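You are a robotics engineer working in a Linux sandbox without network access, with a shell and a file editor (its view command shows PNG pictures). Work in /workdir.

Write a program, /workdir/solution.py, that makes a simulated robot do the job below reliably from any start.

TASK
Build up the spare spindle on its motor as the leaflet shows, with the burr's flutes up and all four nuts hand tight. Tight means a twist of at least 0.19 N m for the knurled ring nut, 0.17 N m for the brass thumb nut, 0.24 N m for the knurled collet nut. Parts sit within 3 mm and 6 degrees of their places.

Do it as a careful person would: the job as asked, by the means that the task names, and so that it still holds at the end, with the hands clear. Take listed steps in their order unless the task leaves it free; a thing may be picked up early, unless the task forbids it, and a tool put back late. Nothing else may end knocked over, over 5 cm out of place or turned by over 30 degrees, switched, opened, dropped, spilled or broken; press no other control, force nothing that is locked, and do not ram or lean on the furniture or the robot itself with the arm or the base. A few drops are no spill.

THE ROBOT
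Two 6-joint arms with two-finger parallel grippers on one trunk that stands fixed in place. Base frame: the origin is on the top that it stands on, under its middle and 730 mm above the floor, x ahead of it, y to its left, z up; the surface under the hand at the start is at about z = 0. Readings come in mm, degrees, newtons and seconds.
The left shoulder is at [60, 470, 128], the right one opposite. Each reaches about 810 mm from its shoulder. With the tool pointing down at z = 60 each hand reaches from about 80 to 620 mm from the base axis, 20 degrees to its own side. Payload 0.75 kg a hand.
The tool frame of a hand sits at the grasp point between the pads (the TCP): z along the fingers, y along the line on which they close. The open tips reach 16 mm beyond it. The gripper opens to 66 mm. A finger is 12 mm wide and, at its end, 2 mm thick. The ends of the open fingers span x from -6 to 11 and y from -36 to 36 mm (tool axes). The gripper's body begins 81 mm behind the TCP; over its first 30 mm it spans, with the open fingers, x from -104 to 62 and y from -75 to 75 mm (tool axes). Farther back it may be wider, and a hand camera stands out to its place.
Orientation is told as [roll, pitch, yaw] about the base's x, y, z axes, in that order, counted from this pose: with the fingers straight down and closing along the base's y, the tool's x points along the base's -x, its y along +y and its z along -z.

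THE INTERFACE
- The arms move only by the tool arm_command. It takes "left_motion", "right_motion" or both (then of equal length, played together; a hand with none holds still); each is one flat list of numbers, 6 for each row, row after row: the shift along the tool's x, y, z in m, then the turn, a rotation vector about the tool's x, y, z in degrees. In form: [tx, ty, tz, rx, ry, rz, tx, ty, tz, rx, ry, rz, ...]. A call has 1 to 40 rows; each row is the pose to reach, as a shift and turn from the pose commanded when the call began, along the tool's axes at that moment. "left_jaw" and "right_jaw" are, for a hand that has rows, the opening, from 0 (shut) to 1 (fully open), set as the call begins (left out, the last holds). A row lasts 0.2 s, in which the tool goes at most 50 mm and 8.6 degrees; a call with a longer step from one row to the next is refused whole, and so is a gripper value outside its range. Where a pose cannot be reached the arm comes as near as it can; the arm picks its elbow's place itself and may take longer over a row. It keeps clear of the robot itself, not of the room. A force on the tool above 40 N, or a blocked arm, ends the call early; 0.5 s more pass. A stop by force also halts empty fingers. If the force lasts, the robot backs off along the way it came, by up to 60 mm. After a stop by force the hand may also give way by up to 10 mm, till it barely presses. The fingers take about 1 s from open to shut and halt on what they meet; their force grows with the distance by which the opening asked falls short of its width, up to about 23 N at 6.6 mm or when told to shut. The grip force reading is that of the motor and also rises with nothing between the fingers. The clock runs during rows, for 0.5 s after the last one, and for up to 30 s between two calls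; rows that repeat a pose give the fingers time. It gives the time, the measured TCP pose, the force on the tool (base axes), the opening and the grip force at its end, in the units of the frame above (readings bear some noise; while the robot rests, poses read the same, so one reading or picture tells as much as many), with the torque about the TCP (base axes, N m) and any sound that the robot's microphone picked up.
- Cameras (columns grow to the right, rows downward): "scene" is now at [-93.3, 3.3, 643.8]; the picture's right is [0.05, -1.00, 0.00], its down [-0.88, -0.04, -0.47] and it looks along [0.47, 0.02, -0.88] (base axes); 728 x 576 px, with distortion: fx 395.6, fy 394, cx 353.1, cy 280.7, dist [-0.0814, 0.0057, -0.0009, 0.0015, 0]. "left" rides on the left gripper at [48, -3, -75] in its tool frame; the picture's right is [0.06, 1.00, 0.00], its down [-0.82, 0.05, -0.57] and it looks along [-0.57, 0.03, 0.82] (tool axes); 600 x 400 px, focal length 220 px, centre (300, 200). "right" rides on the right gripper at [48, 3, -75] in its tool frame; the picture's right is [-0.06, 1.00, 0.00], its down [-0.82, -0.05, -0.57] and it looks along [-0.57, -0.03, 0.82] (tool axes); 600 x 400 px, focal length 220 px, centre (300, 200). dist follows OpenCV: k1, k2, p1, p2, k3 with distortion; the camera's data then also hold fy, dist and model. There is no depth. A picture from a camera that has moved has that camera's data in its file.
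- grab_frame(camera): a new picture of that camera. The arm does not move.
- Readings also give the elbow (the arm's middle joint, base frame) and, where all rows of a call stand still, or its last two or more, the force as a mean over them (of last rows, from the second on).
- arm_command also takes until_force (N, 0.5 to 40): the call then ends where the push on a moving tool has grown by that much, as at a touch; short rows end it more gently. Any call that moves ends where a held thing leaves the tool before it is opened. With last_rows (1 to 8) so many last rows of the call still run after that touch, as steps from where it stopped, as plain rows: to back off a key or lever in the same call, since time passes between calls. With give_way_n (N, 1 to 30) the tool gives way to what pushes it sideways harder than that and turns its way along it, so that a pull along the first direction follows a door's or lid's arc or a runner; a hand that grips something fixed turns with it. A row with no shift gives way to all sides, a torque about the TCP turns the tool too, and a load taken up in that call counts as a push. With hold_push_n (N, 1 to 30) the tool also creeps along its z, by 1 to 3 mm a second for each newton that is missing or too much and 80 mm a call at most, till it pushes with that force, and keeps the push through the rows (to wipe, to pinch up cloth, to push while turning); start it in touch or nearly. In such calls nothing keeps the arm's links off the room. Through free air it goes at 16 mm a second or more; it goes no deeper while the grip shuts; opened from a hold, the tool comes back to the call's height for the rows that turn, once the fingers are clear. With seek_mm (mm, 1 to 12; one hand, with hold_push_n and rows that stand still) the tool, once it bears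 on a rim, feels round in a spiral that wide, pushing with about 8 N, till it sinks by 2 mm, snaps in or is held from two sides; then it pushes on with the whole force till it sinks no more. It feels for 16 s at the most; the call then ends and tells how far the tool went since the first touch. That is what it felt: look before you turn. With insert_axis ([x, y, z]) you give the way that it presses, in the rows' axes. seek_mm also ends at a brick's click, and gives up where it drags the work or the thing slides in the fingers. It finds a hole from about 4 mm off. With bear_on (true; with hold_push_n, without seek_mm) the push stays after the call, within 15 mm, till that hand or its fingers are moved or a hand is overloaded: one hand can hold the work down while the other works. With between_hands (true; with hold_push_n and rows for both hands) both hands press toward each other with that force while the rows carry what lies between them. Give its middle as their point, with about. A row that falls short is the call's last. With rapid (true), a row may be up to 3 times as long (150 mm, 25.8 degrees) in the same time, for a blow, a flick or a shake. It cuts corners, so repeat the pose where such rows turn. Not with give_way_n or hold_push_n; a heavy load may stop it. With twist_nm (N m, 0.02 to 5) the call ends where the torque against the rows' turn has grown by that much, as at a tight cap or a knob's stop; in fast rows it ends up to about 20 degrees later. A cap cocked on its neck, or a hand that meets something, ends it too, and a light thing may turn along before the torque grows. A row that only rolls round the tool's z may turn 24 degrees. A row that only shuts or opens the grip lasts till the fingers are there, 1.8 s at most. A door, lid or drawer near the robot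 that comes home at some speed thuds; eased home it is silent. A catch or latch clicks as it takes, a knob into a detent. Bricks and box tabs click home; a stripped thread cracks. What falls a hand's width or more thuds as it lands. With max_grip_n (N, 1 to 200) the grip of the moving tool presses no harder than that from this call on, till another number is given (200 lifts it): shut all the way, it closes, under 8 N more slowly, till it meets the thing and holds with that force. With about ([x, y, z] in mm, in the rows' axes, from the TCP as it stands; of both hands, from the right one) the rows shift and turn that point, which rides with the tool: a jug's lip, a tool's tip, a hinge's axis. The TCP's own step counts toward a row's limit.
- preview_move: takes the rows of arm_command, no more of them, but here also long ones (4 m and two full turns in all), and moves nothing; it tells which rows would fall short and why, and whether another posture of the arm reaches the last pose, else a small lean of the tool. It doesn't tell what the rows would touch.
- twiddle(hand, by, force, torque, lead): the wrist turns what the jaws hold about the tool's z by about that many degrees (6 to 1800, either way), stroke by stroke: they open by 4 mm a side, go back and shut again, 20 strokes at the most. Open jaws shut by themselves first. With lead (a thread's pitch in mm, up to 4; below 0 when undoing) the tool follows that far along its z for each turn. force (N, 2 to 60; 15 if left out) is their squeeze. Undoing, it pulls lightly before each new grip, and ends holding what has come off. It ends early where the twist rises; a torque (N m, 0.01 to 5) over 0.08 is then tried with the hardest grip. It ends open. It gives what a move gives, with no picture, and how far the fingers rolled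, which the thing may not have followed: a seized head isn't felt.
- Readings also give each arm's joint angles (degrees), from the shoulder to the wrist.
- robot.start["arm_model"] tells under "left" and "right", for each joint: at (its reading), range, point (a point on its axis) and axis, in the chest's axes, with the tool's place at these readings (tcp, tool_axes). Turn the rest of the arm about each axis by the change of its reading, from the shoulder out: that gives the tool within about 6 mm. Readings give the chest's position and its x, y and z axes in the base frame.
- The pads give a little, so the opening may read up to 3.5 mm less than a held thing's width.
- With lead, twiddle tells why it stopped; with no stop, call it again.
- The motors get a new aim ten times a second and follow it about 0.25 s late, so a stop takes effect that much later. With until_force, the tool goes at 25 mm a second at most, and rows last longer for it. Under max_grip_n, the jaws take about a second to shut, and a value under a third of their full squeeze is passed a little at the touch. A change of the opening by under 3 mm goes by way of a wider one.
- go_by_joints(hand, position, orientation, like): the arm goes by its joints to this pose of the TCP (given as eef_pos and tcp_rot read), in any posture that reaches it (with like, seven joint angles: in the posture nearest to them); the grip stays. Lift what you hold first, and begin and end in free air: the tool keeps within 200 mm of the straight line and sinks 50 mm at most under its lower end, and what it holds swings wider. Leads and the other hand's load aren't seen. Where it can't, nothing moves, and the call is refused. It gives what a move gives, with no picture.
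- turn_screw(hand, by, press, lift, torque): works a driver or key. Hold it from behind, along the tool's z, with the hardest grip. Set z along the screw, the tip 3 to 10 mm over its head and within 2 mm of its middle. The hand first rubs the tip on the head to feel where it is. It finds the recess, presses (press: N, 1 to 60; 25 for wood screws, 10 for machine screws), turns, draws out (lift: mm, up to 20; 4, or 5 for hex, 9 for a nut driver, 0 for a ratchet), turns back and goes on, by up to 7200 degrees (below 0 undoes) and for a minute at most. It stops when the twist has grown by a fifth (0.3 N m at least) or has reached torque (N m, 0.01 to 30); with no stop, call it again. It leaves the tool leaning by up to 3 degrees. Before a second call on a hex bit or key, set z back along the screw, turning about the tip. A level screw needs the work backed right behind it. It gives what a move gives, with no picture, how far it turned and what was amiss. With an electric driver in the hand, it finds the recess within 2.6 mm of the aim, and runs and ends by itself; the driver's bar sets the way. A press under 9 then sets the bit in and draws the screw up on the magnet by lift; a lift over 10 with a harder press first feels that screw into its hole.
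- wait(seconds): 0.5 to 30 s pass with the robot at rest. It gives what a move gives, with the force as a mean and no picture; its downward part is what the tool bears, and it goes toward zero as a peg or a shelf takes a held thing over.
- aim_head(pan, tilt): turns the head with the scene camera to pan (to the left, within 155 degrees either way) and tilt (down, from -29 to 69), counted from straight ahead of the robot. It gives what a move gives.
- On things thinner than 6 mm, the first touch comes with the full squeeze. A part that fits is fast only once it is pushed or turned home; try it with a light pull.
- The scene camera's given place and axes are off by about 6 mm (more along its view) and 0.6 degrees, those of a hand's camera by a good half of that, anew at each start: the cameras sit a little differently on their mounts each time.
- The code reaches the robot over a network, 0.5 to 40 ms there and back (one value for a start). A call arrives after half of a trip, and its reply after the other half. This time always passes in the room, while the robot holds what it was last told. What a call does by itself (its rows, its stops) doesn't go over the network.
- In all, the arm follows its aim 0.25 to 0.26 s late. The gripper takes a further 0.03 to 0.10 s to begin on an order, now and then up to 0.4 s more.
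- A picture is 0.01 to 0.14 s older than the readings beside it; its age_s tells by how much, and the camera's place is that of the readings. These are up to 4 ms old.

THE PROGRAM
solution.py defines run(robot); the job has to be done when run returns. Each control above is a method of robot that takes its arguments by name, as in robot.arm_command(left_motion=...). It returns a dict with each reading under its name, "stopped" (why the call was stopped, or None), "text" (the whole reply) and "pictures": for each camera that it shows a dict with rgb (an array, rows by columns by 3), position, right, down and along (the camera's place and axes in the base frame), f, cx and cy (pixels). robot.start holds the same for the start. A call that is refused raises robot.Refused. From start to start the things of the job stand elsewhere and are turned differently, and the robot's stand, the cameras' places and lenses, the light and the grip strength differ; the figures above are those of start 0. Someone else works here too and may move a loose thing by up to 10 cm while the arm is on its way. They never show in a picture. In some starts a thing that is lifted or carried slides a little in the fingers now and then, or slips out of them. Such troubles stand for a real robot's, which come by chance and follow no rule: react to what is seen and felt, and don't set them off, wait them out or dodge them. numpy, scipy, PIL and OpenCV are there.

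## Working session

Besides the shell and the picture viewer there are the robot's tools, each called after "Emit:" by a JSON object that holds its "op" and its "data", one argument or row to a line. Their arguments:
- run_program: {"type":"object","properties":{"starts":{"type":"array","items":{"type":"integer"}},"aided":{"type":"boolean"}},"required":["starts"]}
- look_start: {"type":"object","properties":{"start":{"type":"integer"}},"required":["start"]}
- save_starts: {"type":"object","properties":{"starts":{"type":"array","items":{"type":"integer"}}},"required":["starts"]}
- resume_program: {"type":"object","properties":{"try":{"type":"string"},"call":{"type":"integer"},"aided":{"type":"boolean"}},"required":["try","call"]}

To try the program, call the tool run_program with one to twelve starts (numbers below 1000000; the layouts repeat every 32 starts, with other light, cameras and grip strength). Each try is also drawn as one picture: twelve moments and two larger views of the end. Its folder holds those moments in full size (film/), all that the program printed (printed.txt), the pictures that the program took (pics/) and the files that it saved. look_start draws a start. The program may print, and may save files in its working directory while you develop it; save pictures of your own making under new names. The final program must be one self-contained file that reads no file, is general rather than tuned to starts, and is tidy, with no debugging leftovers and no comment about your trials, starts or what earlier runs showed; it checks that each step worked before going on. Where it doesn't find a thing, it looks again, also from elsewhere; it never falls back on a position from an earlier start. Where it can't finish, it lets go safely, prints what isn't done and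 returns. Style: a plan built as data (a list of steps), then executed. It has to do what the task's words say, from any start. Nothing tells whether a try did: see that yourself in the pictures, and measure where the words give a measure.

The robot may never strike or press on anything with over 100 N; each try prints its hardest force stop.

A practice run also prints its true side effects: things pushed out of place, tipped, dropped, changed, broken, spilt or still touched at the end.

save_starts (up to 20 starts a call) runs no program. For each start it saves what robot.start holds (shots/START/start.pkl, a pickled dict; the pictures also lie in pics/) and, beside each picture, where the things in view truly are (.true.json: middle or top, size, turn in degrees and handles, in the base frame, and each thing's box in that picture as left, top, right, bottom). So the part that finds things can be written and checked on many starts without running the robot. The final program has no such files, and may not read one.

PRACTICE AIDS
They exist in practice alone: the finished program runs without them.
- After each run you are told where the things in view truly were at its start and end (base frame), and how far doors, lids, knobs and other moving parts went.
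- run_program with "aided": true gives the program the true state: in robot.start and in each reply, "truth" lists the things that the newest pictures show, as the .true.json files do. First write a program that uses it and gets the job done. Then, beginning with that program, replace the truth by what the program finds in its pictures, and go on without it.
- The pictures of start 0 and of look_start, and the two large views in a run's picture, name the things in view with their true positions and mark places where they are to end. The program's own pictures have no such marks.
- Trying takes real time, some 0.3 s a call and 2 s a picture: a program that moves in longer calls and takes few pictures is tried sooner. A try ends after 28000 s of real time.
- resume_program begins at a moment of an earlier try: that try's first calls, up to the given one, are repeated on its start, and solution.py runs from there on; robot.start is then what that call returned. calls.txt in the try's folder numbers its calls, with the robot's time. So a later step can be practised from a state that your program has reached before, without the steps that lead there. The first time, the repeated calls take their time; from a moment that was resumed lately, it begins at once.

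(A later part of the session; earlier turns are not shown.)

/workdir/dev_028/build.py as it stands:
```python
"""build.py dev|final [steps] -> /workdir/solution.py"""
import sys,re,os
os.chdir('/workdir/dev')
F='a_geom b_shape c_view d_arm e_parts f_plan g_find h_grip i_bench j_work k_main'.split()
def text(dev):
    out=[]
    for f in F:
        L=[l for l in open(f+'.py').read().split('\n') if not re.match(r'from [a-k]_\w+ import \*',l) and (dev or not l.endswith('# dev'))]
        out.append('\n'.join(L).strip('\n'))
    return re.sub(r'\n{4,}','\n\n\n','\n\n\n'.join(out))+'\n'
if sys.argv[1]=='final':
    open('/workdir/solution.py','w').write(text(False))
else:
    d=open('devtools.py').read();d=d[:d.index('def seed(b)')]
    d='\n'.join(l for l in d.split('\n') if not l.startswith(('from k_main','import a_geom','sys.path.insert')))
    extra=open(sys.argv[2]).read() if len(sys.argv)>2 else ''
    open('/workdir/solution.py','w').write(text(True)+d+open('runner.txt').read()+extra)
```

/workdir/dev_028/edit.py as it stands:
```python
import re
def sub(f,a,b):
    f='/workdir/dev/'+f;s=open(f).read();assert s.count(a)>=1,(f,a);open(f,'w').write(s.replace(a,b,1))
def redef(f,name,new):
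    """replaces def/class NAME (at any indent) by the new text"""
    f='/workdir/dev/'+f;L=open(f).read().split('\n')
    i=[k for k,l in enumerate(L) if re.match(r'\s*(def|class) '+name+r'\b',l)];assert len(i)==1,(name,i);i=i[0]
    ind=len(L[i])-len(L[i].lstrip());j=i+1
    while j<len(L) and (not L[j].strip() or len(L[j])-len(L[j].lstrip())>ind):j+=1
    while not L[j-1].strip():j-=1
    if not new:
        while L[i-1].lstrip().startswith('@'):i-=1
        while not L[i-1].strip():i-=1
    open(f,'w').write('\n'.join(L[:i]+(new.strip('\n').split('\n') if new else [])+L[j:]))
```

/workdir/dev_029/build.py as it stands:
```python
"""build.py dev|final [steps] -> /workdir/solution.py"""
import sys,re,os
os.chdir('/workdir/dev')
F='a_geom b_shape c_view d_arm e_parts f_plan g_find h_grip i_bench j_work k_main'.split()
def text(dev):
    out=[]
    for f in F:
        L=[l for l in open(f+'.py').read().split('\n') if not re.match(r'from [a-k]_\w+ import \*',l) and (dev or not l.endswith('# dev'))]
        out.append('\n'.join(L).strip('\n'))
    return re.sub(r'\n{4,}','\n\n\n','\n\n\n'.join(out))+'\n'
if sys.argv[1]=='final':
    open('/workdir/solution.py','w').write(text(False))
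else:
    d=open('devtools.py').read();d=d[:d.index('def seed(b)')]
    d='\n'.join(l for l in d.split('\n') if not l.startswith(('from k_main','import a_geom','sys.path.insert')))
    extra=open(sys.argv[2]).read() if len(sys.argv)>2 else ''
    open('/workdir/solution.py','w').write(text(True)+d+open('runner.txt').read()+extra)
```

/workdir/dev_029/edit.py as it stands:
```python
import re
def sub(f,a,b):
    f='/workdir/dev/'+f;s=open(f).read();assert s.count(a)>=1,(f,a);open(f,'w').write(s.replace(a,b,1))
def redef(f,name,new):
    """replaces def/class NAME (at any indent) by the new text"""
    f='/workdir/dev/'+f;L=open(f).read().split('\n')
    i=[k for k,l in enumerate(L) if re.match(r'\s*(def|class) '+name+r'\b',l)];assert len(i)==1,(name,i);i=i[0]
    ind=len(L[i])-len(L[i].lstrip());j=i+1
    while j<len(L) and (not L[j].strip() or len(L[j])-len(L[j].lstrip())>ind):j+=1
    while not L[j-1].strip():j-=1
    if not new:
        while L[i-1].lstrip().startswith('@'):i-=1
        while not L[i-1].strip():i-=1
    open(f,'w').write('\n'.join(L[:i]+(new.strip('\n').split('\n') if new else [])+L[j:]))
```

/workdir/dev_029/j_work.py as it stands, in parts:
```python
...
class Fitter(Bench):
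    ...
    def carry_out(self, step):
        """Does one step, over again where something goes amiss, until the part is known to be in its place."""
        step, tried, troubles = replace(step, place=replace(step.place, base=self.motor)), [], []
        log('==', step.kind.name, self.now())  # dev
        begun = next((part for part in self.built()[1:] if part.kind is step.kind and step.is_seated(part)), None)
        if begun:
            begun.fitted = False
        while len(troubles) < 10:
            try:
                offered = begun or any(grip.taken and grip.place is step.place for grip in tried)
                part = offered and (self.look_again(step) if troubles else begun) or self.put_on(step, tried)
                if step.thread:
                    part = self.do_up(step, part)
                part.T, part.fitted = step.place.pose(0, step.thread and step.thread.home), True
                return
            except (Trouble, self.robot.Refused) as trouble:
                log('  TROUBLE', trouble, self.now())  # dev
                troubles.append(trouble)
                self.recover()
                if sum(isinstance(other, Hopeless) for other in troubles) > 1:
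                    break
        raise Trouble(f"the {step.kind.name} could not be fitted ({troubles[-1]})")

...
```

Emit:
{"op": "run_program", "data": {
  "starts": [1000,1001,1002,1003,1004,1005,1006,1007,1008,1009],
  "aided": false
}}

```text
start 1000: the program ran to its end; ended at 1042 s after 766 calls; force stops 0; side effects: none; picture: runs/029_start1000/film.png
truly, at the start (base frame, mm): steel dowel middle [411.0, 91.0, 27.0], turned -40.0 degrees; steel dowel middle [190.0, 34.0, 27.0], turned -67.0 degrees; end shield middle [365.0, 195.0, 23.0], turned -90.0 degrees; ball bearing middle [88.0, 208.0, 6.0], turned 95.0 degrees; ball bearing middle [474.0, 346.0, 6.0], turned 135.0 degrees; brass spacer middle [245.0, 360.0, 20.0], turned -175.0 degrees; nose housing middle [224.0, 238.0, 50.0], turned -178.0 degrees; dust ring middle [193.0, 89.0, 17.0], turned 83.0 degrees; spring collet middle [327.0, -279.0, 26.0], turned 85.0 degrees; gold trimming burr middle [385.0, -260.0, 43.0], turned -90.0 degrees; knurled ring nut middle [460.0, 208.0, 6.0], turned 16.0 degrees; brass thumb nut middle [447.0, 53.0, 8.0], turned 146.0 degrees; brass thumb nut middle [429.0, -94.0, 20.0], turned -18.0 degrees; knurled collet nut middle [401.0, -342.0, 12.0], turned -120.0 degrees; spindle motor middle [290.0, 30.0, 114.0], turned -90.0 degrees; spindle kit board middle [305.0, 30.0, 12.0], turned -90.0 degrees
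truly, at the end (base frame, mm): steel dowel middle [262.0, 2.0, 97.0], turned -121.0 degrees; end shield middle [290.0, 30.0, 105.0], turned -90.0 degrees; nose housing middle [290.0, 30.0, 142.0], turned 90.0 degrees; dust ring middle [290.0, 30.0, 185.0], turned 98.0 degrees; spring collet middle [290.0, 30.0, 215.0], turned 146.0 degrees; gold trimming burr middle [290.0, 30.0, 233.0], turned -30.0 degrees; brass thumb nut middle [290.0, 79.0, 188.0], turned 62.0 degrees; brass thumb nut middle [290.0, -19.0, 188.0], turned -18.0 degrees; knurled collet nut middle [290.0, 30.0, 220.0], turned -105.0 degrees; spindle leaflet middle [581.0, -269.0, 133.0], turned -90.0 degrees
The spindle is built up.

start 1001: the program ran to its end; ended at 1150 s after 823 calls; force stops 0; side effects: none; picture: runs/029_start1001/film.png
truly, at the start (base frame, mm): steel dowel middle [140.0, -178.0, 15.0], turned -112.0 degrees; steel dowel middle [201.0, -150.0, 27.0], turned 58.0 degrees; end shield middle [459.0, 52.0, 20.0], turned 34.0 degrees; ball bearing middle [65.0, 224.0, 6.0], turned 168.0 degrees; ball bearing middle [499.0, 179.0, 6.0], turned -18.0 degrees; brass spacer middle [376.0, 245.0, 20.0], turned 5.0 degrees; nose housing middle [308.0, 413.0, 38.0], turned -89.0 degrees; dust ring middle [261.0, -192.0, 17.0], turned -34.0 degrees; spring collet middle [345.0, -334.0, 8.0], turned -26.0 degrees; gold trimming burr middle [385.0, -260.0, 43.0], turned -90.0 degrees; knurled ring nut middle [193.0, -218.0, 18.0], turned -116.0 degrees; brass thumb nut middle [352.0, 149.0, 20.0], turned 82.0 degrees; brass thumb nut middle [160.0, 130.0, 11.0], turned -88.0 degrees; knurled collet nut middle [269.0, -336.0, 15.0], turned -180.0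 degrees; spindle motor middle [290.0, 30.0, 114.0], turned -90.0 degrees; spindle leaflet middle [561.0, -274.0, 133.0], turned -86.0 degrees
truly, at the end (base frame, mm): steel dowel middle [262.0, 2.0, 97.0], turned -21.0 degrees; steel dowel middle [318.0, 58.0, 97.0], turned -29.0 degrees; end shield middle [290.0, 30.0, 105.0], turned -90.0 degrees; nose housing middle [290.0, 30.0, 142.0], turned -90.0 degrees; dust ring middle [290.0, 31.0, 185.0], turned -69.0 degrees; spring collet middle [290.0, 30.0, 215.0], turned 89.0 degrees; gold trimming burr middle [290.0, 30.0, 233.0], turned -95.0 degrees; brass thumb nut middle [290.0, 79.0, 188.0], turned 81.0 degrees; brass thumb nut middle [290.0, -19.0, 188.0], turned -77.0 degrees; knurled collet nut middle [290.0, 30.0, 220.0], turned 149.0 degrees; spindle leaflet middle [561.0, -274.0, 133.0], turned -86.0 degrees
The spindle is built up.

start 1002: the program ran to its end; ended at 1090 s after 802 calls; force stops 0; side effects: none; picture: runs/029_start1002/film.png
truly, at the start (base frame, mm): steel dowel middle [265.0, -171.0, 27.0], turned -109.0 degrees; steel dowel middle [212.0, -181.0, 27.0], turned -54.0 degrees; end shield middle [147.0, 168.0, 19.0], turned -4.0 degrees; ball bearing middle [396.0, 274.0, 18.0], turned 76.0 degrees; ball bearing middle [530.0, 199.0, 6.0], turned 50.0 degrees; brass spacer middle [350.0, 134.0, 20.0], turned -178.0 degrees; nose housing middle [255.0, 410.0, 38.0], turned -90.0 degrees; dust ring middle [32.0, -116.0, 5.0], turned 28.0 degrees; spring collet middle [440.0, -317.0, 14.0], turned -143.0 degrees; gold trimming burr middle [385.0, -260.0, 43.0], turned -90.0 degrees; knurled ring nut middle [283.0, 229.0, 18.0], turned 16.0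 degrees; brass thumb nut middle [319.0, -96.0, 20.0], turned -127.0 degrees; brass thumb nut middle [317.0, -338.0, 8.0], turned 98.0 degrees; knurled collet nut middle [479.0, 0.0, 12.0], turned -171.0 degrees; spindle motor middle [290.0, 30.0, 114.0], turned -90.0 degrees; spindle kit board middle [305.0, 30.0, 12.0], turned -90.0 degrees
truly, at the end (base frame, mm): steel dowel middle [318.0, 58.0, 97.0], turned 176.0 degrees; steel dowel middle [262.0, 2.0, 97.0], turned 21.0 degrees; end shield middle [290.0, 30.0, 105.0], turned 90.0 degrees; nose housing middle [290.0, 30.0, 142.0], turned -90.0 degrees; dust ring middle [290.0, 30.0, 185.0], turned -37.0 degrees; spring collet middle [290.0, 30.0, 215.0], turned -101.0 degrees; gold trimming burr middle [290.0, 30.0, 233.0], turned -81.0 degrees; brass thumb nut middle [290.0, 79.0, 188.0], turned -93.0 degrees; brass thumb nut middle [290.0, -19.0, 188.0], turned 62.0 degrees; knurled collet nut middle [290.0, 30.0, 220.0], turned 157.0 degrees; spindle leaflet middle [575.0, -253.0, 133.0], turned -90.0 degrees
The spindle is built up.

start 1003: the program ran to its end; ended at 1188 s after 878 calls; force stops 0; side effects: none; picture: runs/029_start1003/film.png
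truly, at the start (base frame, mm): steel dowel middle [202.0, 4.0, 27.0], turned 159.0 degrees; steel dowel middle [136.0, -176.0, 15.0], turned 153.0 degrees; end shield middle [447.0, 102.0, 21.0], turned 148.0 degrees; ball bearing middle [189.0, 207.0, 18.0], turned -87.0 degrees; ball bearing middle [412.0, 252.0, 18.0], turned 28.0 degrees; brass spacer middle [477.0, 320.0, 8.0], turned -105.0 degrees; nose housing middle [180.0, 366.0, 46.0], turned -105.0 degrees; dust ring middle [278.0, -133.0, 17.0], turned -47.0 degrees; spring collet middle [279.0, -226.0, 26.0], turned -139.0 degrees; gold trimming burr middle [385.0, -260.0, 43.0], turned -90.0 degrees; knurled ring nut middle [498.0, -5.0, 6.0], turned 155.0 degrees; brass thumb nut middle [214.0, -70.0, 20.0], turned -32.0 degrees; brass thumb nut middle [330.0, -307.0, 20.0], turned -72.0 degrees; knurled collet nut middle [182.0, -264.0, 24.0], turned 165.0 degrees; spindle motor middle [290.0, 30.0, 114.0], turned -90.0 degrees; spindle kit board middle [305.0, 30.0, 12.0], turned -90.0 degrees
truly, at the end (base frame, mm): steel dowel middle [318.0, 58.0, 97.0], turned 59.0 degrees; steel dowel middle [261.0, 2.0, 97.0], turned -120.0 degrees; end shield middle [289.0, 30.0, 105.0], turned 90.0 degrees; nose housing middle [289.0, 31.0, 142.0], turned -90.0 degrees; dust ring middle [290.0, 30.0, 185.0], turned -2.0 degrees; spring collet middle [290.0, 30.0, 215.0], turned -92.0 degrees; gold trimming burr middle [290.0, 31.0, 233.0], turned -30.0 degrees; brass thumb nut middle [290.0, 79.0, 188.0], turned -21.0 degrees; brass thumb nut middle [289.0, -19.0, 188.0], turned -93.0 degrees; knurled collet nut middle [290.0, 30.0, 220.0], turned -157.0 degrees; spindle leaflet middle [553.0,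 -266.0, 133.0], turned -89.0 degrees
The spindle is built up.

start 1004: the program ran to its end; ended at 1125 s after 820 calls; force stops 0; side effects: none; picture: runs/029_start1004/film.png
truly, at the start (base frame, mm): steel dowel middle [484.0, -11.0, 15.0], turned -131.0 degrees; steel dowel middle [187.0, -25.0, 27.0], turned -128.0 degrees; end shield middle [317.0, 196.0, 23.0], turned 116.0 degrees; ball bearing middle [371.0, 440.0, 6.0], turned 166.0 degrees; ball bearing middle [156.0, 187.0, 12.0], turned -78.0 degrees; brass spacer middle [270.0, 306.0, 20.0], turned 178.0 degrees; nose housing middle [133.0, 307.0, 38.0], turned 173.0 degrees; dust ring middle [289.0, -382.0, 5.0], turned -11.0 degrees; spring collet middle [346.0, -178.0, 26.0], turned 95.0 degrees; gold trimming burr middle [385.0, -260.0, 43.0], turned -90.0 degrees; knurled ring nut middle [170.0, -174.0, 15.0], turned -96.0 degrees; brass thumb nut middle [390.0, -320.0, 11.0], turned -36.0 degrees; brass thumb nut middle [218.0, -294.0, 20.0], turned 105.0 degrees; knurled collet nut middle [419.0, -62.0, 24.0], turned 107.0 degrees; spindle motor middle [290.0, 30.0, 114.0], turned -90.0 degrees; spindle kit board middle [305.0, 30.0, 12.0], turned -90.0 degrees
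truly, at the end (base frame, mm): steel dowel middle [318.0, 58.0, 97.0], turned 127.0 degrees; end shield middle [290.0, 31.0, 105.0], turned 90.0 degrees; nose housing middle [290.0, 30.0, 142.0], turned -90.0 degrees; dust ring middle [290.0, 31.0, 185.0], turned -31.0 degrees; spring collet middle [290.0, 30.0, 215.0], turned 119.0 degrees; gold trimming burr middle [290.0, 30.0, 233.0], turned -20.0 degrees; brass thumb nut middle [290.0, -19.0, 188.0], turned -111.0 degrees; brass thumb nut middle [290.0, 79.0, 188.0], turned 157.0 degrees; knurled collet nut middle [290.0, 30.0, 220.0], turned 48.0 degrees; spindle leaflet middle [552.0, -249.0, 133.0], turned -90.0 degrees
The spindle is built up.

start 1005: the program ran to its end; ended at 1180 s after 857 calls; force stops 0; side effects: none; picture: runs/029_start1005/film.png
truly, at the start (base frame, mm): steel dowel middle [337.0, 45.0, 27.0], turned 170.0 degrees; steel dowel middle [215.0, -234.0, 27.0], turned 153.0 degrees; end shield middle [406.0, 135.0, 20.0], turned -135.0 degrees; ball bearing middle [330.0, 367.0, 18.0], turned -74.0 degrees; ball bearing middle [283.0, 148.0, 18.0], turned -93.0 degrees; brass spacer middle [405.0, 276.0, 8.0], turned -76.0 degrees; nose housing middle [105.0, 283.0, 34.0], turned -163.0 degrees; dust ring middle [177.0, -131.0, 17.0], turned -157.0 degrees; spring collet middle [115.0, -147.0, 14.0], turned 113.0 degrees; gold trimming burr middle [335.0, -260.0, 43.0], turned -90.0 degrees; knurled ring nut middle [465.0, 20.0, 6.0], turned -114.0 degrees; brass thumb nut middle [92.0, -192.0, 8.0], turned 27.0 degrees; brass thumb nut middle [218.0, -321.0, 8.0], turned 108.0 degrees; knurled collet nut middle [133.0, -246.0, 24.0], turned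 -93.0 degrees; spindle motor middle [240.0, 30.0, 114.0], turned -90.0 degrees; spindle kit board middle [255.0, 30.0, 12.0], turned -90.0 degrees
truly, at the end (base frame, mm): steel dowel middle [268.0, 59.0, 97.0], turned 100.0 degrees; steel dowel middle [212.0, 2.0, 97.0], turned 70.0 degrees; end shield middle [240.0, 31.0, 105.0], turned 90.0 degrees; nose housing middle [240.0, 31.0, 142.0], turned 90.0 degrees; dust ring middle [240.0, 30.0, 185.0], turned -152.0 degrees; spring collet middle [240.0, 30.0, 215.0], turned 131.0 degrees; gold trimming burr middle [239.0, 30.0, 233.0], turned -51.0 degrees; brass thumb nut middle [240.0, 79.0, 188.0], turned -10.0 degrees; brass thumb nut middle [239.0, -19.0, 188.0], turned 41.0 degrees; knurled collet nut middle [240.0, 30.0, 220.0], turned -56.0 degrees; spindle leaflet middle [518.0, -318.0, 133.0], turned -88.0 degrees; yellow tray middle [420.0, -755.0, 27.0], turned -90.0 degrees
The spindle is built up.

start 1006: the program ran to its end; ended at 1244 s after 902 calls; force stops 0; side effects: none; picture: runs/029_start1006/film.png
truly, at the start (base frame, mm): steel dowel middle [354.0, -287.0, 27.0], turned -127.0 degrees; steel dowel middle [452.0, -234.0, 4.0], turned -91.0 degrees; end shield middle [473.0, 303.0, 19.0], turned -31.0 degrees; ball bearing middle [412.0, 44.0, 18.0], turned -113.0 degrees; ball bearing middle [156.0, 191.0, 12.0], turned 155.0 degrees; brass spacer middle [454.0, 185.0, 8.0], turned 178.0 degrees; nose housing middle [254.0, 435.0, 29.0], turned -173.0 degrees; dust ring middle [242.0, -324.0, 12.0], turned 170.0 degrees; spring collet middle [438.0, -344.0, 14.0], turned -16.0 degrees; gold trimming burr middle [385.0, -260.0, 43.0], turned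 -90.0 degrees; knurled ring nut middle [228.0, -246.0, 18.0], turned -35.0 degrees; brass thumb nut middle [273.0, -93.0, 20.0], turned -70.0 degrees; brass thumb nut middle [308.0, -186.0, 20.0], turned -147.0 degrees; knurled collet nut middle [252.0, -174.0, 24.0], turned -64.0 degrees; spindle motor middle [290.0, 30.0, 114.0], turned -90.0 degrees; spindle kit board middle [305.0, 30.0, 12.0], turned -90.0 degrees
truly, at the end (base frame, mm): steel dowel middle [262.0, 2.0, 97.0], turned -169.0 degrees; end shield middle [290.0, 30.0, 105.0], turned -90.0 degrees; nose housing middle [290.0, 29.0, 142.0], turned 90.0 degrees; dust ring middle [290.0, 30.0, 185.0], turned -33.0 degrees; spring collet middle [290.0, 30.0, 215.0], turned 5.0 degrees; gold trimming burr middle [289.0, 30.0, 233.0], turned -20.0 degrees; brass thumb nut middle [290.0, 79.0, 188.0], turned -27.0 degrees; brass thumb nut middle [290.0, -19.0, 188.0], turned -164.0 degrees; knurled collet nut middle [290.0, 30.0, 220.0], turned 36.0 degrees; spindle leaflet middle [567.0, -297.0, 133.0], turned -89.0 degrees
The spindle is built up.

start 1007: the program ran to its end; ended at 1225 s after 875 calls; force stops 0; side effects: none; picture: runs/029_start1007/film.png
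truly, at the start (base frame, mm): steel dowel middle [350.0, 165.0, 4.0], turned -94.0 degrees; steel dowel middle [242.0, -334.0, 15.0], turned -72.0 degrees; end shield middle [343.0, 63.0, 22.0], turned -68.0 degrees; ball bearing middle [78.0, 323.0, 18.0], turned -112.0 degrees; ball bearing middle [240.0, 255.0, 18.0], turned -147.0 degrees; brass spacer middle [367.0, 276.0, 8.0], turned 134.0 degrees; nose housing middle [78.0, 217.0, 50.0], turned 19.0 degrees; dust ring middle [88.0, -339.0, 5.0], turned 136.0 degrees; spring collet middle [29.0, -121.0, 14.0], turned 157.0 degrees; gold trimming burr middle [285.0, -260.0, 43.0], turned -90.0 degrees; knurled ring nut middle [93.0, 30.0, 18.0], turned 170.0 degrees; brass thumb nut middle [246.0, -178.0, 20.0], turned -138.0 degrees; brass thumb nut middle [333.0, -256.0, 20.0], turned -89.0 degrees; knurled collet nut middle [77.0, -213.0, 24.0], turned 116.0 degrees; spindle motor middle [190.0, 30.0, 114.0], turned -90.0 degrees; spindle kit board middle [205.0, 30.0, 12.0], turned -90.0 degrees
truly, at the end (base frame, mm): steel dowel middle [218.0, 58.0, 97.0], turned 100.0 degrees; steel dowel middle [162.0, 2.0, 97.0], turned -19.0 degrees; end shield middle [191.0, 30.0, 105.0], turned -90.0 degrees; nose housing middle [190.0, 29.0, 142.0], turned 90.0 degrees; dust ring middle [190.0, 30.0, 185.0], turned 28.0 degrees; spring collet middle [190.0, 30.0, 215.0], turned 101.0 degrees; gold trimming burr middle [190.0, 30.0, 233.0], turned -58.0 degrees; brass thumb nut middle [190.0, 79.0, 188.0], turned -73.0 degrees; brass thumb nut middle [190.0, -19.0, 188.0], turned -100.0 degrees; knurled collet nut middle [190.0, 30.0, 220.0], turned 28.0 degrees; spindle leaflet middle [465.0, -253.0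, 133.0], turned -88.0 degrees; yellow tray middle [370.0, -755.0, 27.0], turned -90.0 degrees
The spindle is built up.

start 1008: the program ran to its end; ended at 1194 s after 853 calls; force stops 0; side effects: none; picture: runs/029_start1008/film.png
truly, at the start (base frame, mm): steel dowel middle [172.0, -263.0, 15.0], turned 22.0 degrees; steel dowel middle [452.0, -232.0, 15.0], turned -16.0 degrees; end shield middle [461.0, 183.0, 20.0], turned -14.0 degrees; ball bearing middle [63.0, 291.0, 6.0], turned 29.0 degrees; ball bearing middle [557.0, 300.0, 6.0], turned -72.0 degrees; brass spacer middle [222.0, 411.0, 8.0], turned -173.0 degrees; nose housing middle [298.0, 310.0, 50.0], turned -165.0 degrees; dust ring middle [387.0, -54.0, 17.0], turned 163.0 degrees; spring collet middle [456.0, 34.0, 14.0], turned -176.0 degrees; gold trimming burr middle [385.0, -260.0, 43.0], turned -90.0 degrees; knurled ring nut middle [247.0, -205.0, 18.0], turned 122.0 degrees; brass thumb nut middle [178.0, 206.0, 20.0], turned -124.0 degrees; brass thumb nut middle [385.0, 73.0, 20.0], turned 23.0 degrees; knurled collet nut middle [461.0, -269.0, 15.0], turned 95.0 degrees; spindle motor middle [290.0, 30.0, 114.0], turned -90.0 degrees; spindle kit board middle [305.0, 30.0, 12.0], turned -90.0 degrees
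truly, at the end (base frame, mm): steel dowel middle [261.0, 3.0, 97.0], turned 26.0 degrees; steel dowel middle [317.0, 59.0, 97.0], turned -73.0 degrees; end shield middle [289.0, 32.0, 105.0], turned -90.0 degrees; nose housing middle [288.0, 31.0, 142.0], turned 90.0 degrees; dust ring middle [289.0, 32.0, 185.0], turned 148.0 degrees; spring collet middle [289.0, 32.0, 215.0], turned 169.0 degrees; gold trimming burr middle [289.0, 32.0, 233.0], turned -30.0 degrees; brass thumb nut middle [289.0, 80.0, 188.0], turned -136.0 degrees; brass thumb nut middle [289.0, -18.0, 188.0], turned -98.0 degrees; knurled collet nut middle [289.0, 31.0, 220.0], turned 50.0 degrees; spindle leaflet middle [579.0, -277.0, 133.0], turned -91.0 degrees
The spindle is built up.

start 1009: the program ran to its end; ended at 1183 s after 840 calls; force stops 0; side effects: none; picture: runs/029_start1009/film.png
truly, at the start (base frame, mm): steel dowel middle [335.0, -149.0, 27.0], turned -109.0 degrees; steel dowel middle [390.0, -331.0, 15.0], turned -157.0 degrees; end shield middle [429.0, 400.0, 19.0], turned -168.0 degrees; ball bearing middle [161.0, 268.0, 13.0], turned -17.0 degrees; ball bearing middle [250.0, 462.0, 6.0], turned -2.0 degrees; brass spacer middle [185.0, 345.0, 20.0], turned -90.0 degrees; nose housing middle [255.0, 195.0, 50.0], turned -90.0 degrees; dust ring middle [439.0, 63.0, 15.0], turned 153.0 degrees; spring collet middle [412.0, -75.0, 26.0], turned 93.0 degrees; gold trimming burr middle [385.0, -260.0, 43.0], turned -90.0 degrees; knurled ring nut middle [232.0, -299.0, 18.0], turned 100.0 degrees; brass thumb nut middle [446.0, -249.0, 8.0], turned 110.0 degrees; brass thumb nut middle [308.0, -321.0, 10.0], turned -143.0 degrees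; knurled collet nut middle [307.0, -87.0, 24.0], turned 38.0 degrees; spindle motor middle [290.0, 30.0, 114.0], turned -90.0 degrees; spindle kit board middle [305.0, 30.0, 12.0], turned -90.0 degrees
truly, at the end (base frame, mm): steel dowel middle [318.0, 58.0, 97.0], turned 145.0 degrees; steel dowel middle [262.0, 2.0, 97.0], turned 163.0 degrees; end shield middle [290.0, 30.0, 105.0], turned 91.0 degrees; nose housing middle [290.0, 29.0, 142.0], turned -90.0 degrees; dust ring middle [290.0, 30.0, 185.0], turned 97.0 degrees; spring collet middle [290.0, 30.0, 215.0], turned 117.0 degrees; gold trimming burr middle [290.0, 30.0, 233.0], turned -20.0 degrees; brass thumb nut middle [290.0, 79.0, 188.0], turned -152.0 degrees; brass thumb nut middle [290.0, -19.0, 188.0], turned -57.0 degrees; knurled collet nut middle [290.0, 30.0, 220.0], turned -14.0 degrees; spindle leaflet middle [583.0, -242.0, 133.0], turned -90.0 degrees
The spindle is built up.
```

```bash
cd /workdir; cp solution.py final_029.py; ls runs/029_start1000 runs/029_start1000/film; head -5 runs/029_start1000/calls.txt | cut -c1-300; grep -n twist runs/029_start1000/calls.txt | tail -8 | cut -c1-400; for s in $(seq 1000 1009); do echo $s $(grep -c -i "left the tool" runs/029_start$s/calls.txt) $(grep -c -i "thud\|crack" runs/029_start$s/calls.txt) $(grep -c -i "refus" runs/029_start$s/calls.txt); done
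```

```text
runs/029_start1000:
calls.txt
film
film.png
pics
printed.txt
solution.py

runs/029_start1000/film:
00_0s.png
01_29s.png
02_93s.png
03_117s.png
04_172s.png
05_246s.png
06_343s.png
07_480s.png
08_659s.png
09_779s.png
10_911s.png
11_1042s.png
1 1.2 s aim_head
2 1.2 s grab_frame
3 5.1 s arm_command
4 7.0 s arm_command
5 8.0 s aim_head
1000 0 0 0
1001 0 0 0
1002 0 0 0
1003 0 0 0
1004 0 0 0
1005 0 0 0
1006 0 0 0
1007 0 0 0
1008 0 0 0
1009 0 0 0
```

View /workdir/runs/029_start1008/film.png

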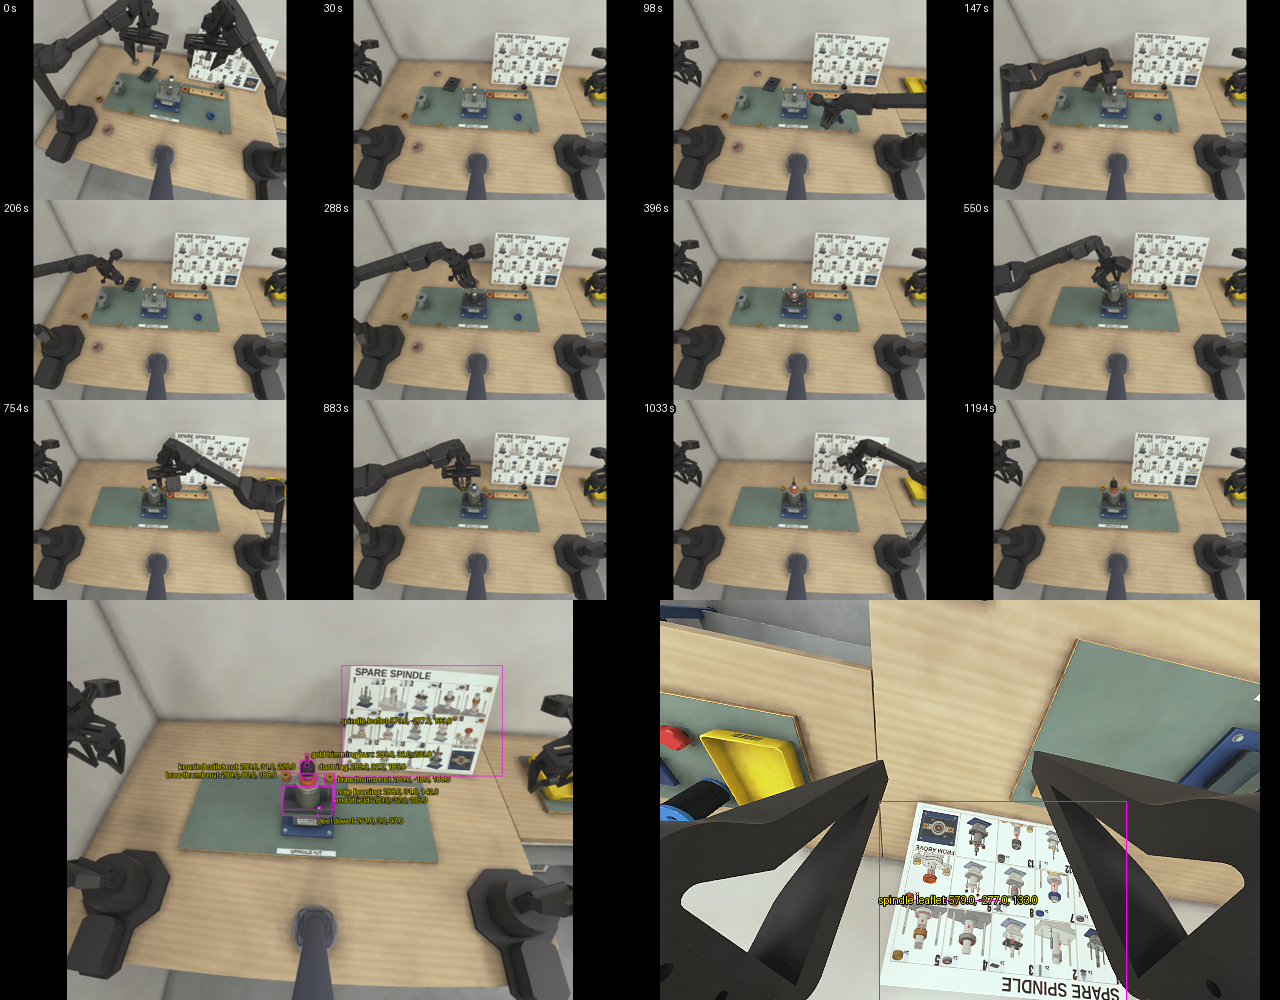

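```bash
cd /workdir; cat runs/029_start100*/calls.txt | cut -d' ' -f4- | sed 's/[0-9.]\+/N/g' | sort | uniq -c | sort -rn | head -20; cat runs/029_start1000/printed.txt; ls runs/029_start1000/pics | wc -l; ls runs/029_start1000/pics | tail -12; for s in $(seq 1000 1009); do ls runs/029_start$s/pics/*.png | wc -l; done | xargs; df -h /workdir | tail -1
```

```text
   7248 arm_command
    888 grab_frame
    204 go_by_joints
     55 preview_move
     21 aim_head
The spindle is built up.
166
730_right.json
730_right.png
732_right.json
732_right.png
740_right.json
740_right.png
759_right.json
759_right.png
763_left.json
763_left.png
817_left.json
817_left.png
83 87 85 102 87 91 98 91 96 98
/dev/vda        252G  8.5G   73G  11% /
```

```bash
cd /workdir; grep -n "def twist" -A6 dev/d_arm.py; grep -n "def roll" -A22 dev/d_arm.py; for S in 226 265 255; do /tmp/L 028 $S | awk '/^==/{if(l)print n": "l; l="";n=$2" "$3} /^ W /{if($2>0.16) l=l" "substr($2,1,5) substr($3,1,1) $4"="$NF} END{if(l)print n": "l}'; done
```

```text
374:    def roll(self, degrees, pace=23.5, **options):
375-        """Turns the tool about its own axis, by the last joint alone and so many degrees a row."""
376-        count = max(1, math.ceil(abs(degrees) / pace))
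377-        return self.order([self.aim @ pose(rz(degrees * (k + 1) / count)) for k in range(count)], **options)
378-
379-    def set_jaw(self, opening, rows=1):
380-        self.order([self.aim] * rows, opening)
381-
382-    def grips(self, kind):
383-        """Whether the jaws stand as they would on a part of this kind; the pads give a little."""
384-        return abs(self.gap + 1.3 - kind.width) < 3
knurled ring:  0.205S7=-0.05 0.26S5=-0.04 0.205S3=-0.03
brass thumb:  0.185S7=0.01 0.240S11=-0.01 0.185S2=0.05
brass thumb:  0.185r31=0.18 0.185S8=-0.01 0.240r19=0.23 0.240r19=0.11 0.240r18=0.19 0.185S2=0.04
knurled collet:  0.255S1=-0.01 0.31S2=-0.01 0.255S1=0.01
knurled ring:  0.205S5=0.0 0.26S5=-0.03 0.205S3=-0.01
brass thumb:  0.185S20=-0.03 0.185S20=0.02 0.185S21=0.0 0.185S22=-0.02 0.185S23=0.05 0.240S17=0.02 0.240S15=0.01 0.240S16=0.03 0.185S1=0.0
brass thumb:  0.185S14=0.04 0.185S4=0.01 0.240S7=0.03 0.185S2=-0.01
knurled collet:  0.255S25=0.03 0.255S3=0.0 0.31S2=0.03 0.255S1=0.05
knurled ring:  0.205S4=0.01 0.26S5=-0.01 0.205S3=0.02
brass thumb:  0.185S2=0.0 0.240S3=-0.01 0.185S1=0.1
brass thumb:  0.185r31=0.05 0.185S18=-0.01 0.185S16=-0.03 0.185S3=-0.01 0.240S18=-0.04 0.240S3=0.07 0.185S2=0.02
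knurled collet:  0.255S5=-0.01 0.31S2=0.01 0.255S2=-0.01
```

```bash
cd /workdir; cat > /tmp/inner.py <<'E'
import sys,glob,json,numpy as np,cv2
tiles=[]
for s in sys.argv[1:]:
    F=sorted(glob.glob(f'/workdir/runs/{s}/pics/*.json'),key=lambda f:int(f.split('/')[-1].split('_')[0]))
    N=[int(f.split('/')[-1].split('_')[0]) for f in F]
    # first long run of calls without a picture = ring nut screwing; the picture after it shows the stack
    k=next(i for i in range(1,len(N)) if N[i]-N[i-1]>36)
    im=cv2.imread(F[k][:-5]+'.png');im=cv2.resize(im[60:330,190:410],None,fx=1.2,fy=1.2)
    cv2.putText(im,s[-4:]+' #%d'%N[k],(3,16),0,.55,(0,255,255),2);tiles.append(im)
while len(tiles)%5:tiles.append(0*tiles[0])
cv2.imwrite('/tmp/m.png',np.vstack([np.hstack(tiles[i:i+5]) for i in range(0,len(tiles),5)]))
E
python /tmp/inner.py $(for s in $(seq 1000 1009); do echo 029_start$s; done)
```

```text
(no output)
```

View /tmp/m.png

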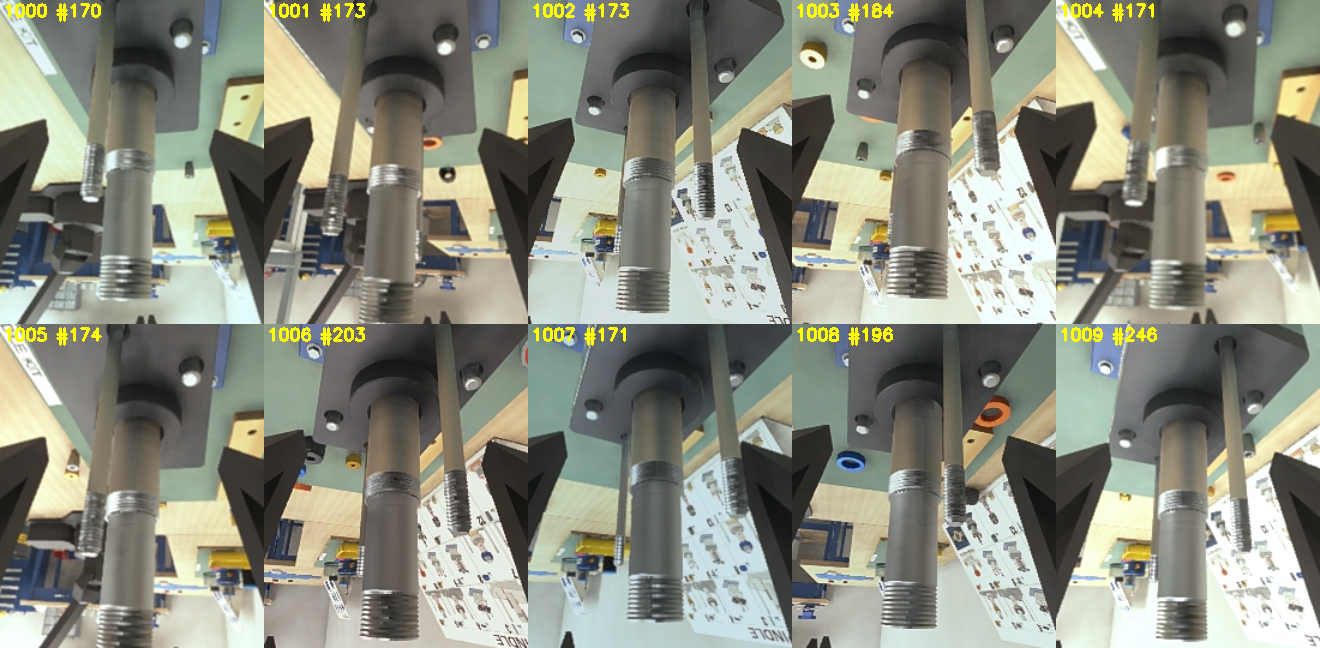

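```bash
cd /workdir; cat > /tmp/inner.py <<'E'
import sys,glob,json,numpy as np,cv2
tiles=[]
for s in sys.argv[1:]:
    F=sorted(glob.glob(f'/workdir/runs/{s}/pics/*.png'),key=lambda f:int(f.split('/')[-1].split('_')[0]))
    F=[f for f in F if 'scene' not in f]
    N=[int(f.split('/')[-1].split('_')[0]) for f in F]
    def blue(f):
        im=cv2.imread(f)[120:300,250:350].astype(int);b,g,r=np.moveaxis(im,2,0);return ((b>1.6*r+10)&(b>1.15*g)).sum()
    ks=[i for i in range(1,len(N)) if N[i]-N[i-1]>36 and N[i]>300 and blue(F[i])>500];k=ks[0]
    im=cv2.imread(F[k]);im=cv2.resize(im[20:290,190:410],None,fx=1.2,fy=1.2)[::-1,::-1].copy()
    cv2.putText(im,s[-4:]+' #%d'%N[k],(3,16),0,.55,(0,255,255),2);tiles.append(im)
while len(tiles)%5:tiles.append(0*tiles[0])
cv2.imwrite('/tmp/m.png',np.vstack([np.hstack(tiles[i:i+5]) for i in range(0,len(tiles),5)]))
E
python /tmp/inner.py $(for s in $(seq 1000 1009); do echo 029_start$s; done)
```

```text
(no output)
```

View /tmp/m.png

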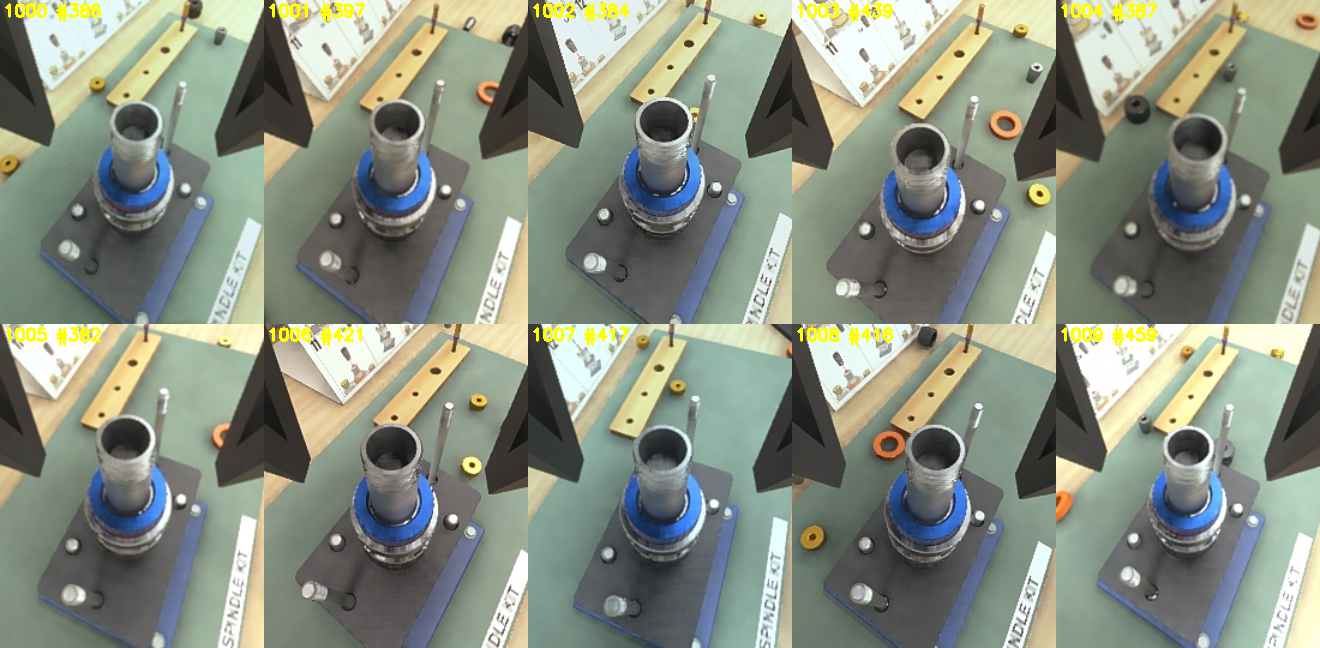

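```bash
cd /workdir; sed -n 175,384p dev/d_arm.py
```

```text
        return joints_for(inv(self.foot) @ T) - self.errors[JOINTS]

    def joints(self, T, rounds=2):
        """The readings at which the tool is truly at T."""
        q = self.rough_joints(T)
        for _ in range(rounds):
            q = self.rough_joints(link_poses(self.foot, q + self.errors[JOINTS])[-1] @ inv(self.tool_at(q)) @ T)
        return q

    # -- learning where the hand is

    def find_lens(self, picture):
        """Where the camera sits on the hand, from the fingers in its picture."""
        view, fingers = View(picture, LENSES[self.hand]), Body(FingerEdges, np.eye(4))
        steps = np.array([(*xyz, 0, 0, 0) for xyz in itertools.product(np.arange(-11, 11.1, 0.8), repeat=3)])
        start = nudged(fingers.T, steps[edge_scores(fingers, [view], steps).argmax()])
        found = fit(fingers, [view], spread_of(4, 4, 4, 0.15, 0.15, 0.15), start=start)
        return inv(found.T) @ LENSES[self.hand]

    def camera_at(self, q):
        """The camera's pose, and how it moves with each error of the chain."""
        frames = link_poses(self.root, q, self.errors)
        camera = nudged(frames[-1] @ self.lens, self.errors[-6:])
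        moves = np.zeros((6, len(DOUBT)))
        for k, (frame, which) in enumerate(zip(frames + [camera] * 6, [link[0] for link in CHAIN] + list(range(6)))):
            axis = frame[:3, which % 3]
            moves[:, k] = np.r_[axis, 0, 0, 0] if which < 3 else np.r_[np.radians(np.cross(frame[:3, 3], axis)), axis]
        return camera, moves

    @property
    def mount(self):
        return nudged(self.lens, self.errors[-6:])

    def snap(self):
        """A new picture, placed by what is known of the arm, with the fingers masked."""
        picture = self.robot.grab_frame(camera=self.hand)["pictures"][self.hand]
        self.q = joints_for(inv(self.shoulder) @ camera_of(picture) @ inv(self.told_lens))
        view = View(picture, self.mount)
        for finger in np.split(both_fingers(finger_skin(), self.gap), 2):
            view.open[view.outline(finger, 2) > 0] = 0
        view.q, view.camera = self.q, self.camera_at(self.q)[0]
        return view

    def expected(self, view):
        """The camera's pose for a picture, by the joints; how far that may be off in all, and how far by chance."""
        camera, moves = self.camera_at(view.q)
        floor = spread_about(spread_of(0.2, 0.2, 0.2, 0.05, 0.05, 0.05), camera)
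        return camera, moves @ self.doubt @ moves.T + floor, floor

    def sight(self, view, rig, covers=()):
        """Fits the rig in a picture and learns from it; tells whether it was there."""
        camera, spread, floor = self.expected(view)
        view.camera, start, self.drift = camera, rig.T, np.eye(4)
        found = fit(rig, [view], 4 * spread, covers, (3, 2, 1.5), start, 4)
        if found.share < 0.85 or len(self.sights) < 5:
            spread = spread + 9 * floor
            for size in (1.7, 0.15, 0.02):
                steps = scatter(spread * size, 1200)
                start = nudged(start, steps[edge_scores(Body(rig.shape, start), [view], steps, covers, 9).argmax()])
            second = fit(rig, [view], 4 * spread, covers, (6, 4, 3, 2, 1.5), start, 4)
            found = second if second.share > found.share + 0.03 else found
        view.share = found.share
        if found.share * found.count < (80 if len(self.sights) < 3 else 30) or found.share < 0.45:
            return False
        view.camera = inv(found.T) @ camera
        self.sights.append((view.q, view.camera, np.linalg.solve(np.eye(6) + found.sharpness @ floor, found.sharpness)))
        self.learn()
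        self.drift = view.camera @ inv(self.camera_at(view.q)[0])
        return True

    def learn(self):
        """The errors of the chain that best explain all sights so far."""
        for _ in range(3 if len(self.sights) < 6 else 1):
            sharpness, pull = np.diag(DOUBT ** -2), -self.errors / DOUBT ** 2
            for q, seen, weight in self.sights:
                camera, moves = self.camera_at(q)
                miss = between(np.eye(4), seen @ inv(camera))
                if len(self.sights) > 4 and q is not self.sights[-1][0]:
                    weight = weight / (1 + miss @ weight @ miss / 20)
                sharpness += moves.T @ weight @ moves
                pull += moves.T @ weight @ miss
            self.doubt = np.linalg.inv(sharpness)
            self.errors = self.errors + self.doubt @ pull
        self.foot = link_poses(self.root, np.zeros(6), self.errors)[JOINTS[0] - 1]

    # -- moving

    def rows(self, aims):
        return (np.array([between(self.aim, T) for T in aims]) * (1e-3, 1e-3, 1e-3, 1, 1, 1)).ravel().tolist()

    def refuses(self, T):
        """Whether the robot would keep the tool from a pose near the arm's own foot."""
        inward = (self.foot - T)[:3, 3] * (1, 1, 0)
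        if norm(inward) > 230:
            return False
        aim = link_poses(self.shoulder, self.joints(shift(*6 * unit(inward)) @ T))[-1]
        return "no clear posture" in self.robot.preview_move(**{self.hand + "_motion": self.rows([aim])})["text"]

    def order(self, aims, jaw=None, **options):
        """Sends poses, as the robot reads them, as rows. Tells why it stopped, if it did."""
        if jaw is not None:
            self.jaw = min(jaw, JAW)
            options[self.hand + "_jaw"] = float(self.jaw / JAW)
        while aims:
            sent = list(itertools.takewhile(lambda T: norm(between(self.aim, T)[3:]) < 178, aims[:40]))
            self.note(self.robot.arm_command(**{self.hand + "_motion": self.rows(sent)}, **options))
            stopped, short = self.reply["stopped"], "out of reach" in self.reply["text"]
            if stopped or short:
                self.hold_still()
                if self.load and "left the tool" in str(stopped):
                    name, self.load = self.load.kind.name, None
                    raise Lost(f"the {name} slipped from the fingers")
                if short and norm(between(self.aim, aims[-1])) > 15:
                    raise Trouble(f"the {self.hand} arm fell short of its way")
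                return stopped
            self.aim, aims = sent[-1], aims[len(sent):]
        return None

    def hold_still(self):
        """Aims the arm outright at where it stands, for a call that is cut short leaves its aim unknown."""
        self.aim = link_poses(self.shoulder, self.q - droop(self.q) + self.sag / 2)[-1]
        angles = Rotation.from_matrix(self.aim[:3, :3] @ DOWN).as_euler("xyz", degrees=True)
        try:
            self.note(self.robot.go_by_joints(hand=self.hand, position=self.aim[:3, 3].tolist(), orientation=angles.tolist(),
                                              like=list(self.reply[self.hand + "_joint angles"])))
        except self.robot.Refused:
            self.aim = self.read_pose

    def follow(self, path, jaw=None, free=True, **options):
        """Moves through postures. Each joint is aimed past its goal by what its friction takes.

        The miss at the end is learnt; if the hand is not free, then only that in height, and only while it bears on nothing.
        """
        began = stuck = self.q
        told, aims, way = joints_for(inv(self.shoulder) @ self.aim), [self.aim], np.zeros(6)
        for q in path:
            moves = np.abs(q - stuck) > (0.025, 0.04, 0.04, 0.06, 0.06, 0.1)
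            way, stuck = np.where(moves, np.sign(q - stuck), way), np.where(moves, q, stuck)
            before, told = told, np.clip(stuck - droop(stuck) + self.sag + way * PLAY, LOWEST - LEEWAY, HIGHEST + LEEWAY)
            for pieces in itertools.count(1):
                piece = [link_poses(self.shoulder, before + (told - before) * (k + 1) / pieces)[-1] for k in range(pieces)]
                steps = [between(A, B) for A, B in itertools.pairwise(aims[-1:] + piece)]
                if all(norm(step[:3]) < 49.5 and norm(step[3:]) < 8.5 for step in steps):
                    break
            aims += piece
        stopped, short = self.order(aims[1:], jaw, **options), np.abs(stuck - began).max() < 15
        if not stopped and (short or wrist_reach(stuck) > 200) and (free or not self.presses):
            trust = (0.4 if short else 0.6) if free else np.array([0, 0.3, 0.3, 0, 0, 0])
            self.sag = np.clip(self.sag + trust * np.clip(stuck - self.q, -0.8, 0.8) * np.abs(way), -1.2, 1.2)
        return stopped

    def glide(self, T, step=12.0, jaw=None, **options):
        """Moves the tool straight to T, by about `step` a row."""
        start = self.tool
        move = between(start, T)
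        rows = max(1, math.ceil(max(norm(move[:3]), 3 * norm(move[3:])) / step))
        path = [self.joints(nudged(start, move * (k + 1) / rows)) for k in range(rows)]
        if joint_room(path[-1]) < -3:
            raise Trouble(f"the {self.hand} arm cannot reach there")
        return self.follow(path, jaw, **options)

    def settle(self, T, near=0.5, tries=4):
        """Corrects till the tool is that near T."""
        for _ in range(tries):
            miss = between(self.tool, T)
            if norm(miss[:3]) < near and norm(miss[3:]) < near + 0.3 or self.glide(T):
                break

    def steered(self, point, xy, rise=0.0):
        """The tool's pose if the wrist, which has least friction, bends to bring a point of the tool over xy.

        The elbow makes the rise; the shoulder, which sticks most, stays as it is.
        """
        bend = math.degrees(rise / FOREARM) / max(0.5, math.sin(math.radians(self.q[1] + self.q[2])))
        T = self.tool_at(self.q - (0, 0, bend, 0, 0, 0))
        wrist = carry(T, (0, 0, -WRIST))
        lever = carry(T, point) - wrist
        return pose(p=wrist) @ pose(swing(lever, np.r_[xy - wrist[:2], lever[2]])) @ pose(p=-wrist) @ T

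    def steer(self, point, xy, near=0.35, tries=4):
        for _ in range(tries):
            if norm(carry(self.tool, point)[:2] - xy) < near:
                break
            self.glide(self.steered(point, xy))

    def hover(self, at, slack):
        """Sets the tool upright with its fingertips at a point, give or take so much in height."""
        tips = np.array([0, 0, TIP])
        for attempt in range(8):
            T = self.tool
            miss = at - carry(T, tips)
            if angle(T[:3, 2], -UP) > 2.2 + 0.2 * attempt:
                self.glide(pose(swing(T[:3, 2], -UP) @ T[:3, :3], at) @ shift(z=-TIP))
            elif abs(miss[2]) > slack or norm(miss[:2]) > 0.6 + 0.1 * attempt:
                self.glide(self.steered(tips, at[:2], miss[2] * (abs(miss[2]) > slack / 2)))
            else:
                break
        log('    hover', attempt, miss, round(angle(T[:3, 2], -UP), 1))  # dev

    def roll(self, degrees, pace=23.5, **options):
        """Turns the tool about its own axis, by the last joint alone and so many degrees a row."""
        count = max(1, math.ceil(abs(degrees) / pace))
        return self.order([self.aim @ pose(rz(degrees * (k + 1) / count)) for k in range(count)], **options)

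    def set_jaw(self, opening, rows=1):
        self.order([self.aim] * rows, opening)

    def grips(self, kind):
        """Whether the jaws stand as they would on a part of this kind; the pads give a little."""
        return abs(self.gap + 1.3 - kind.width) < 3
```

```bash
cd /workdir/dev; python - <<'E'
from edit import sub
sub('j_work.py','''                troubles.append(trouble)
''','''                print(f"Setback: {trouble}.")
                troubles.append(trouble)
''')
E
cd ..; python dev/build.py final; python /tmp/lint.py | head -5; diff final_029.py solution.py; rm -rf dev_030; cp -r dev dev_030; cp solution.py final_030.py
```

```text
unused def __post_init__
unused local edges step
unused local edges eye
attrs never read set()
2378 lines; longest 125 ; >125: 0
2030a2031
>                 print(f"Setback: {trouble}.")
```

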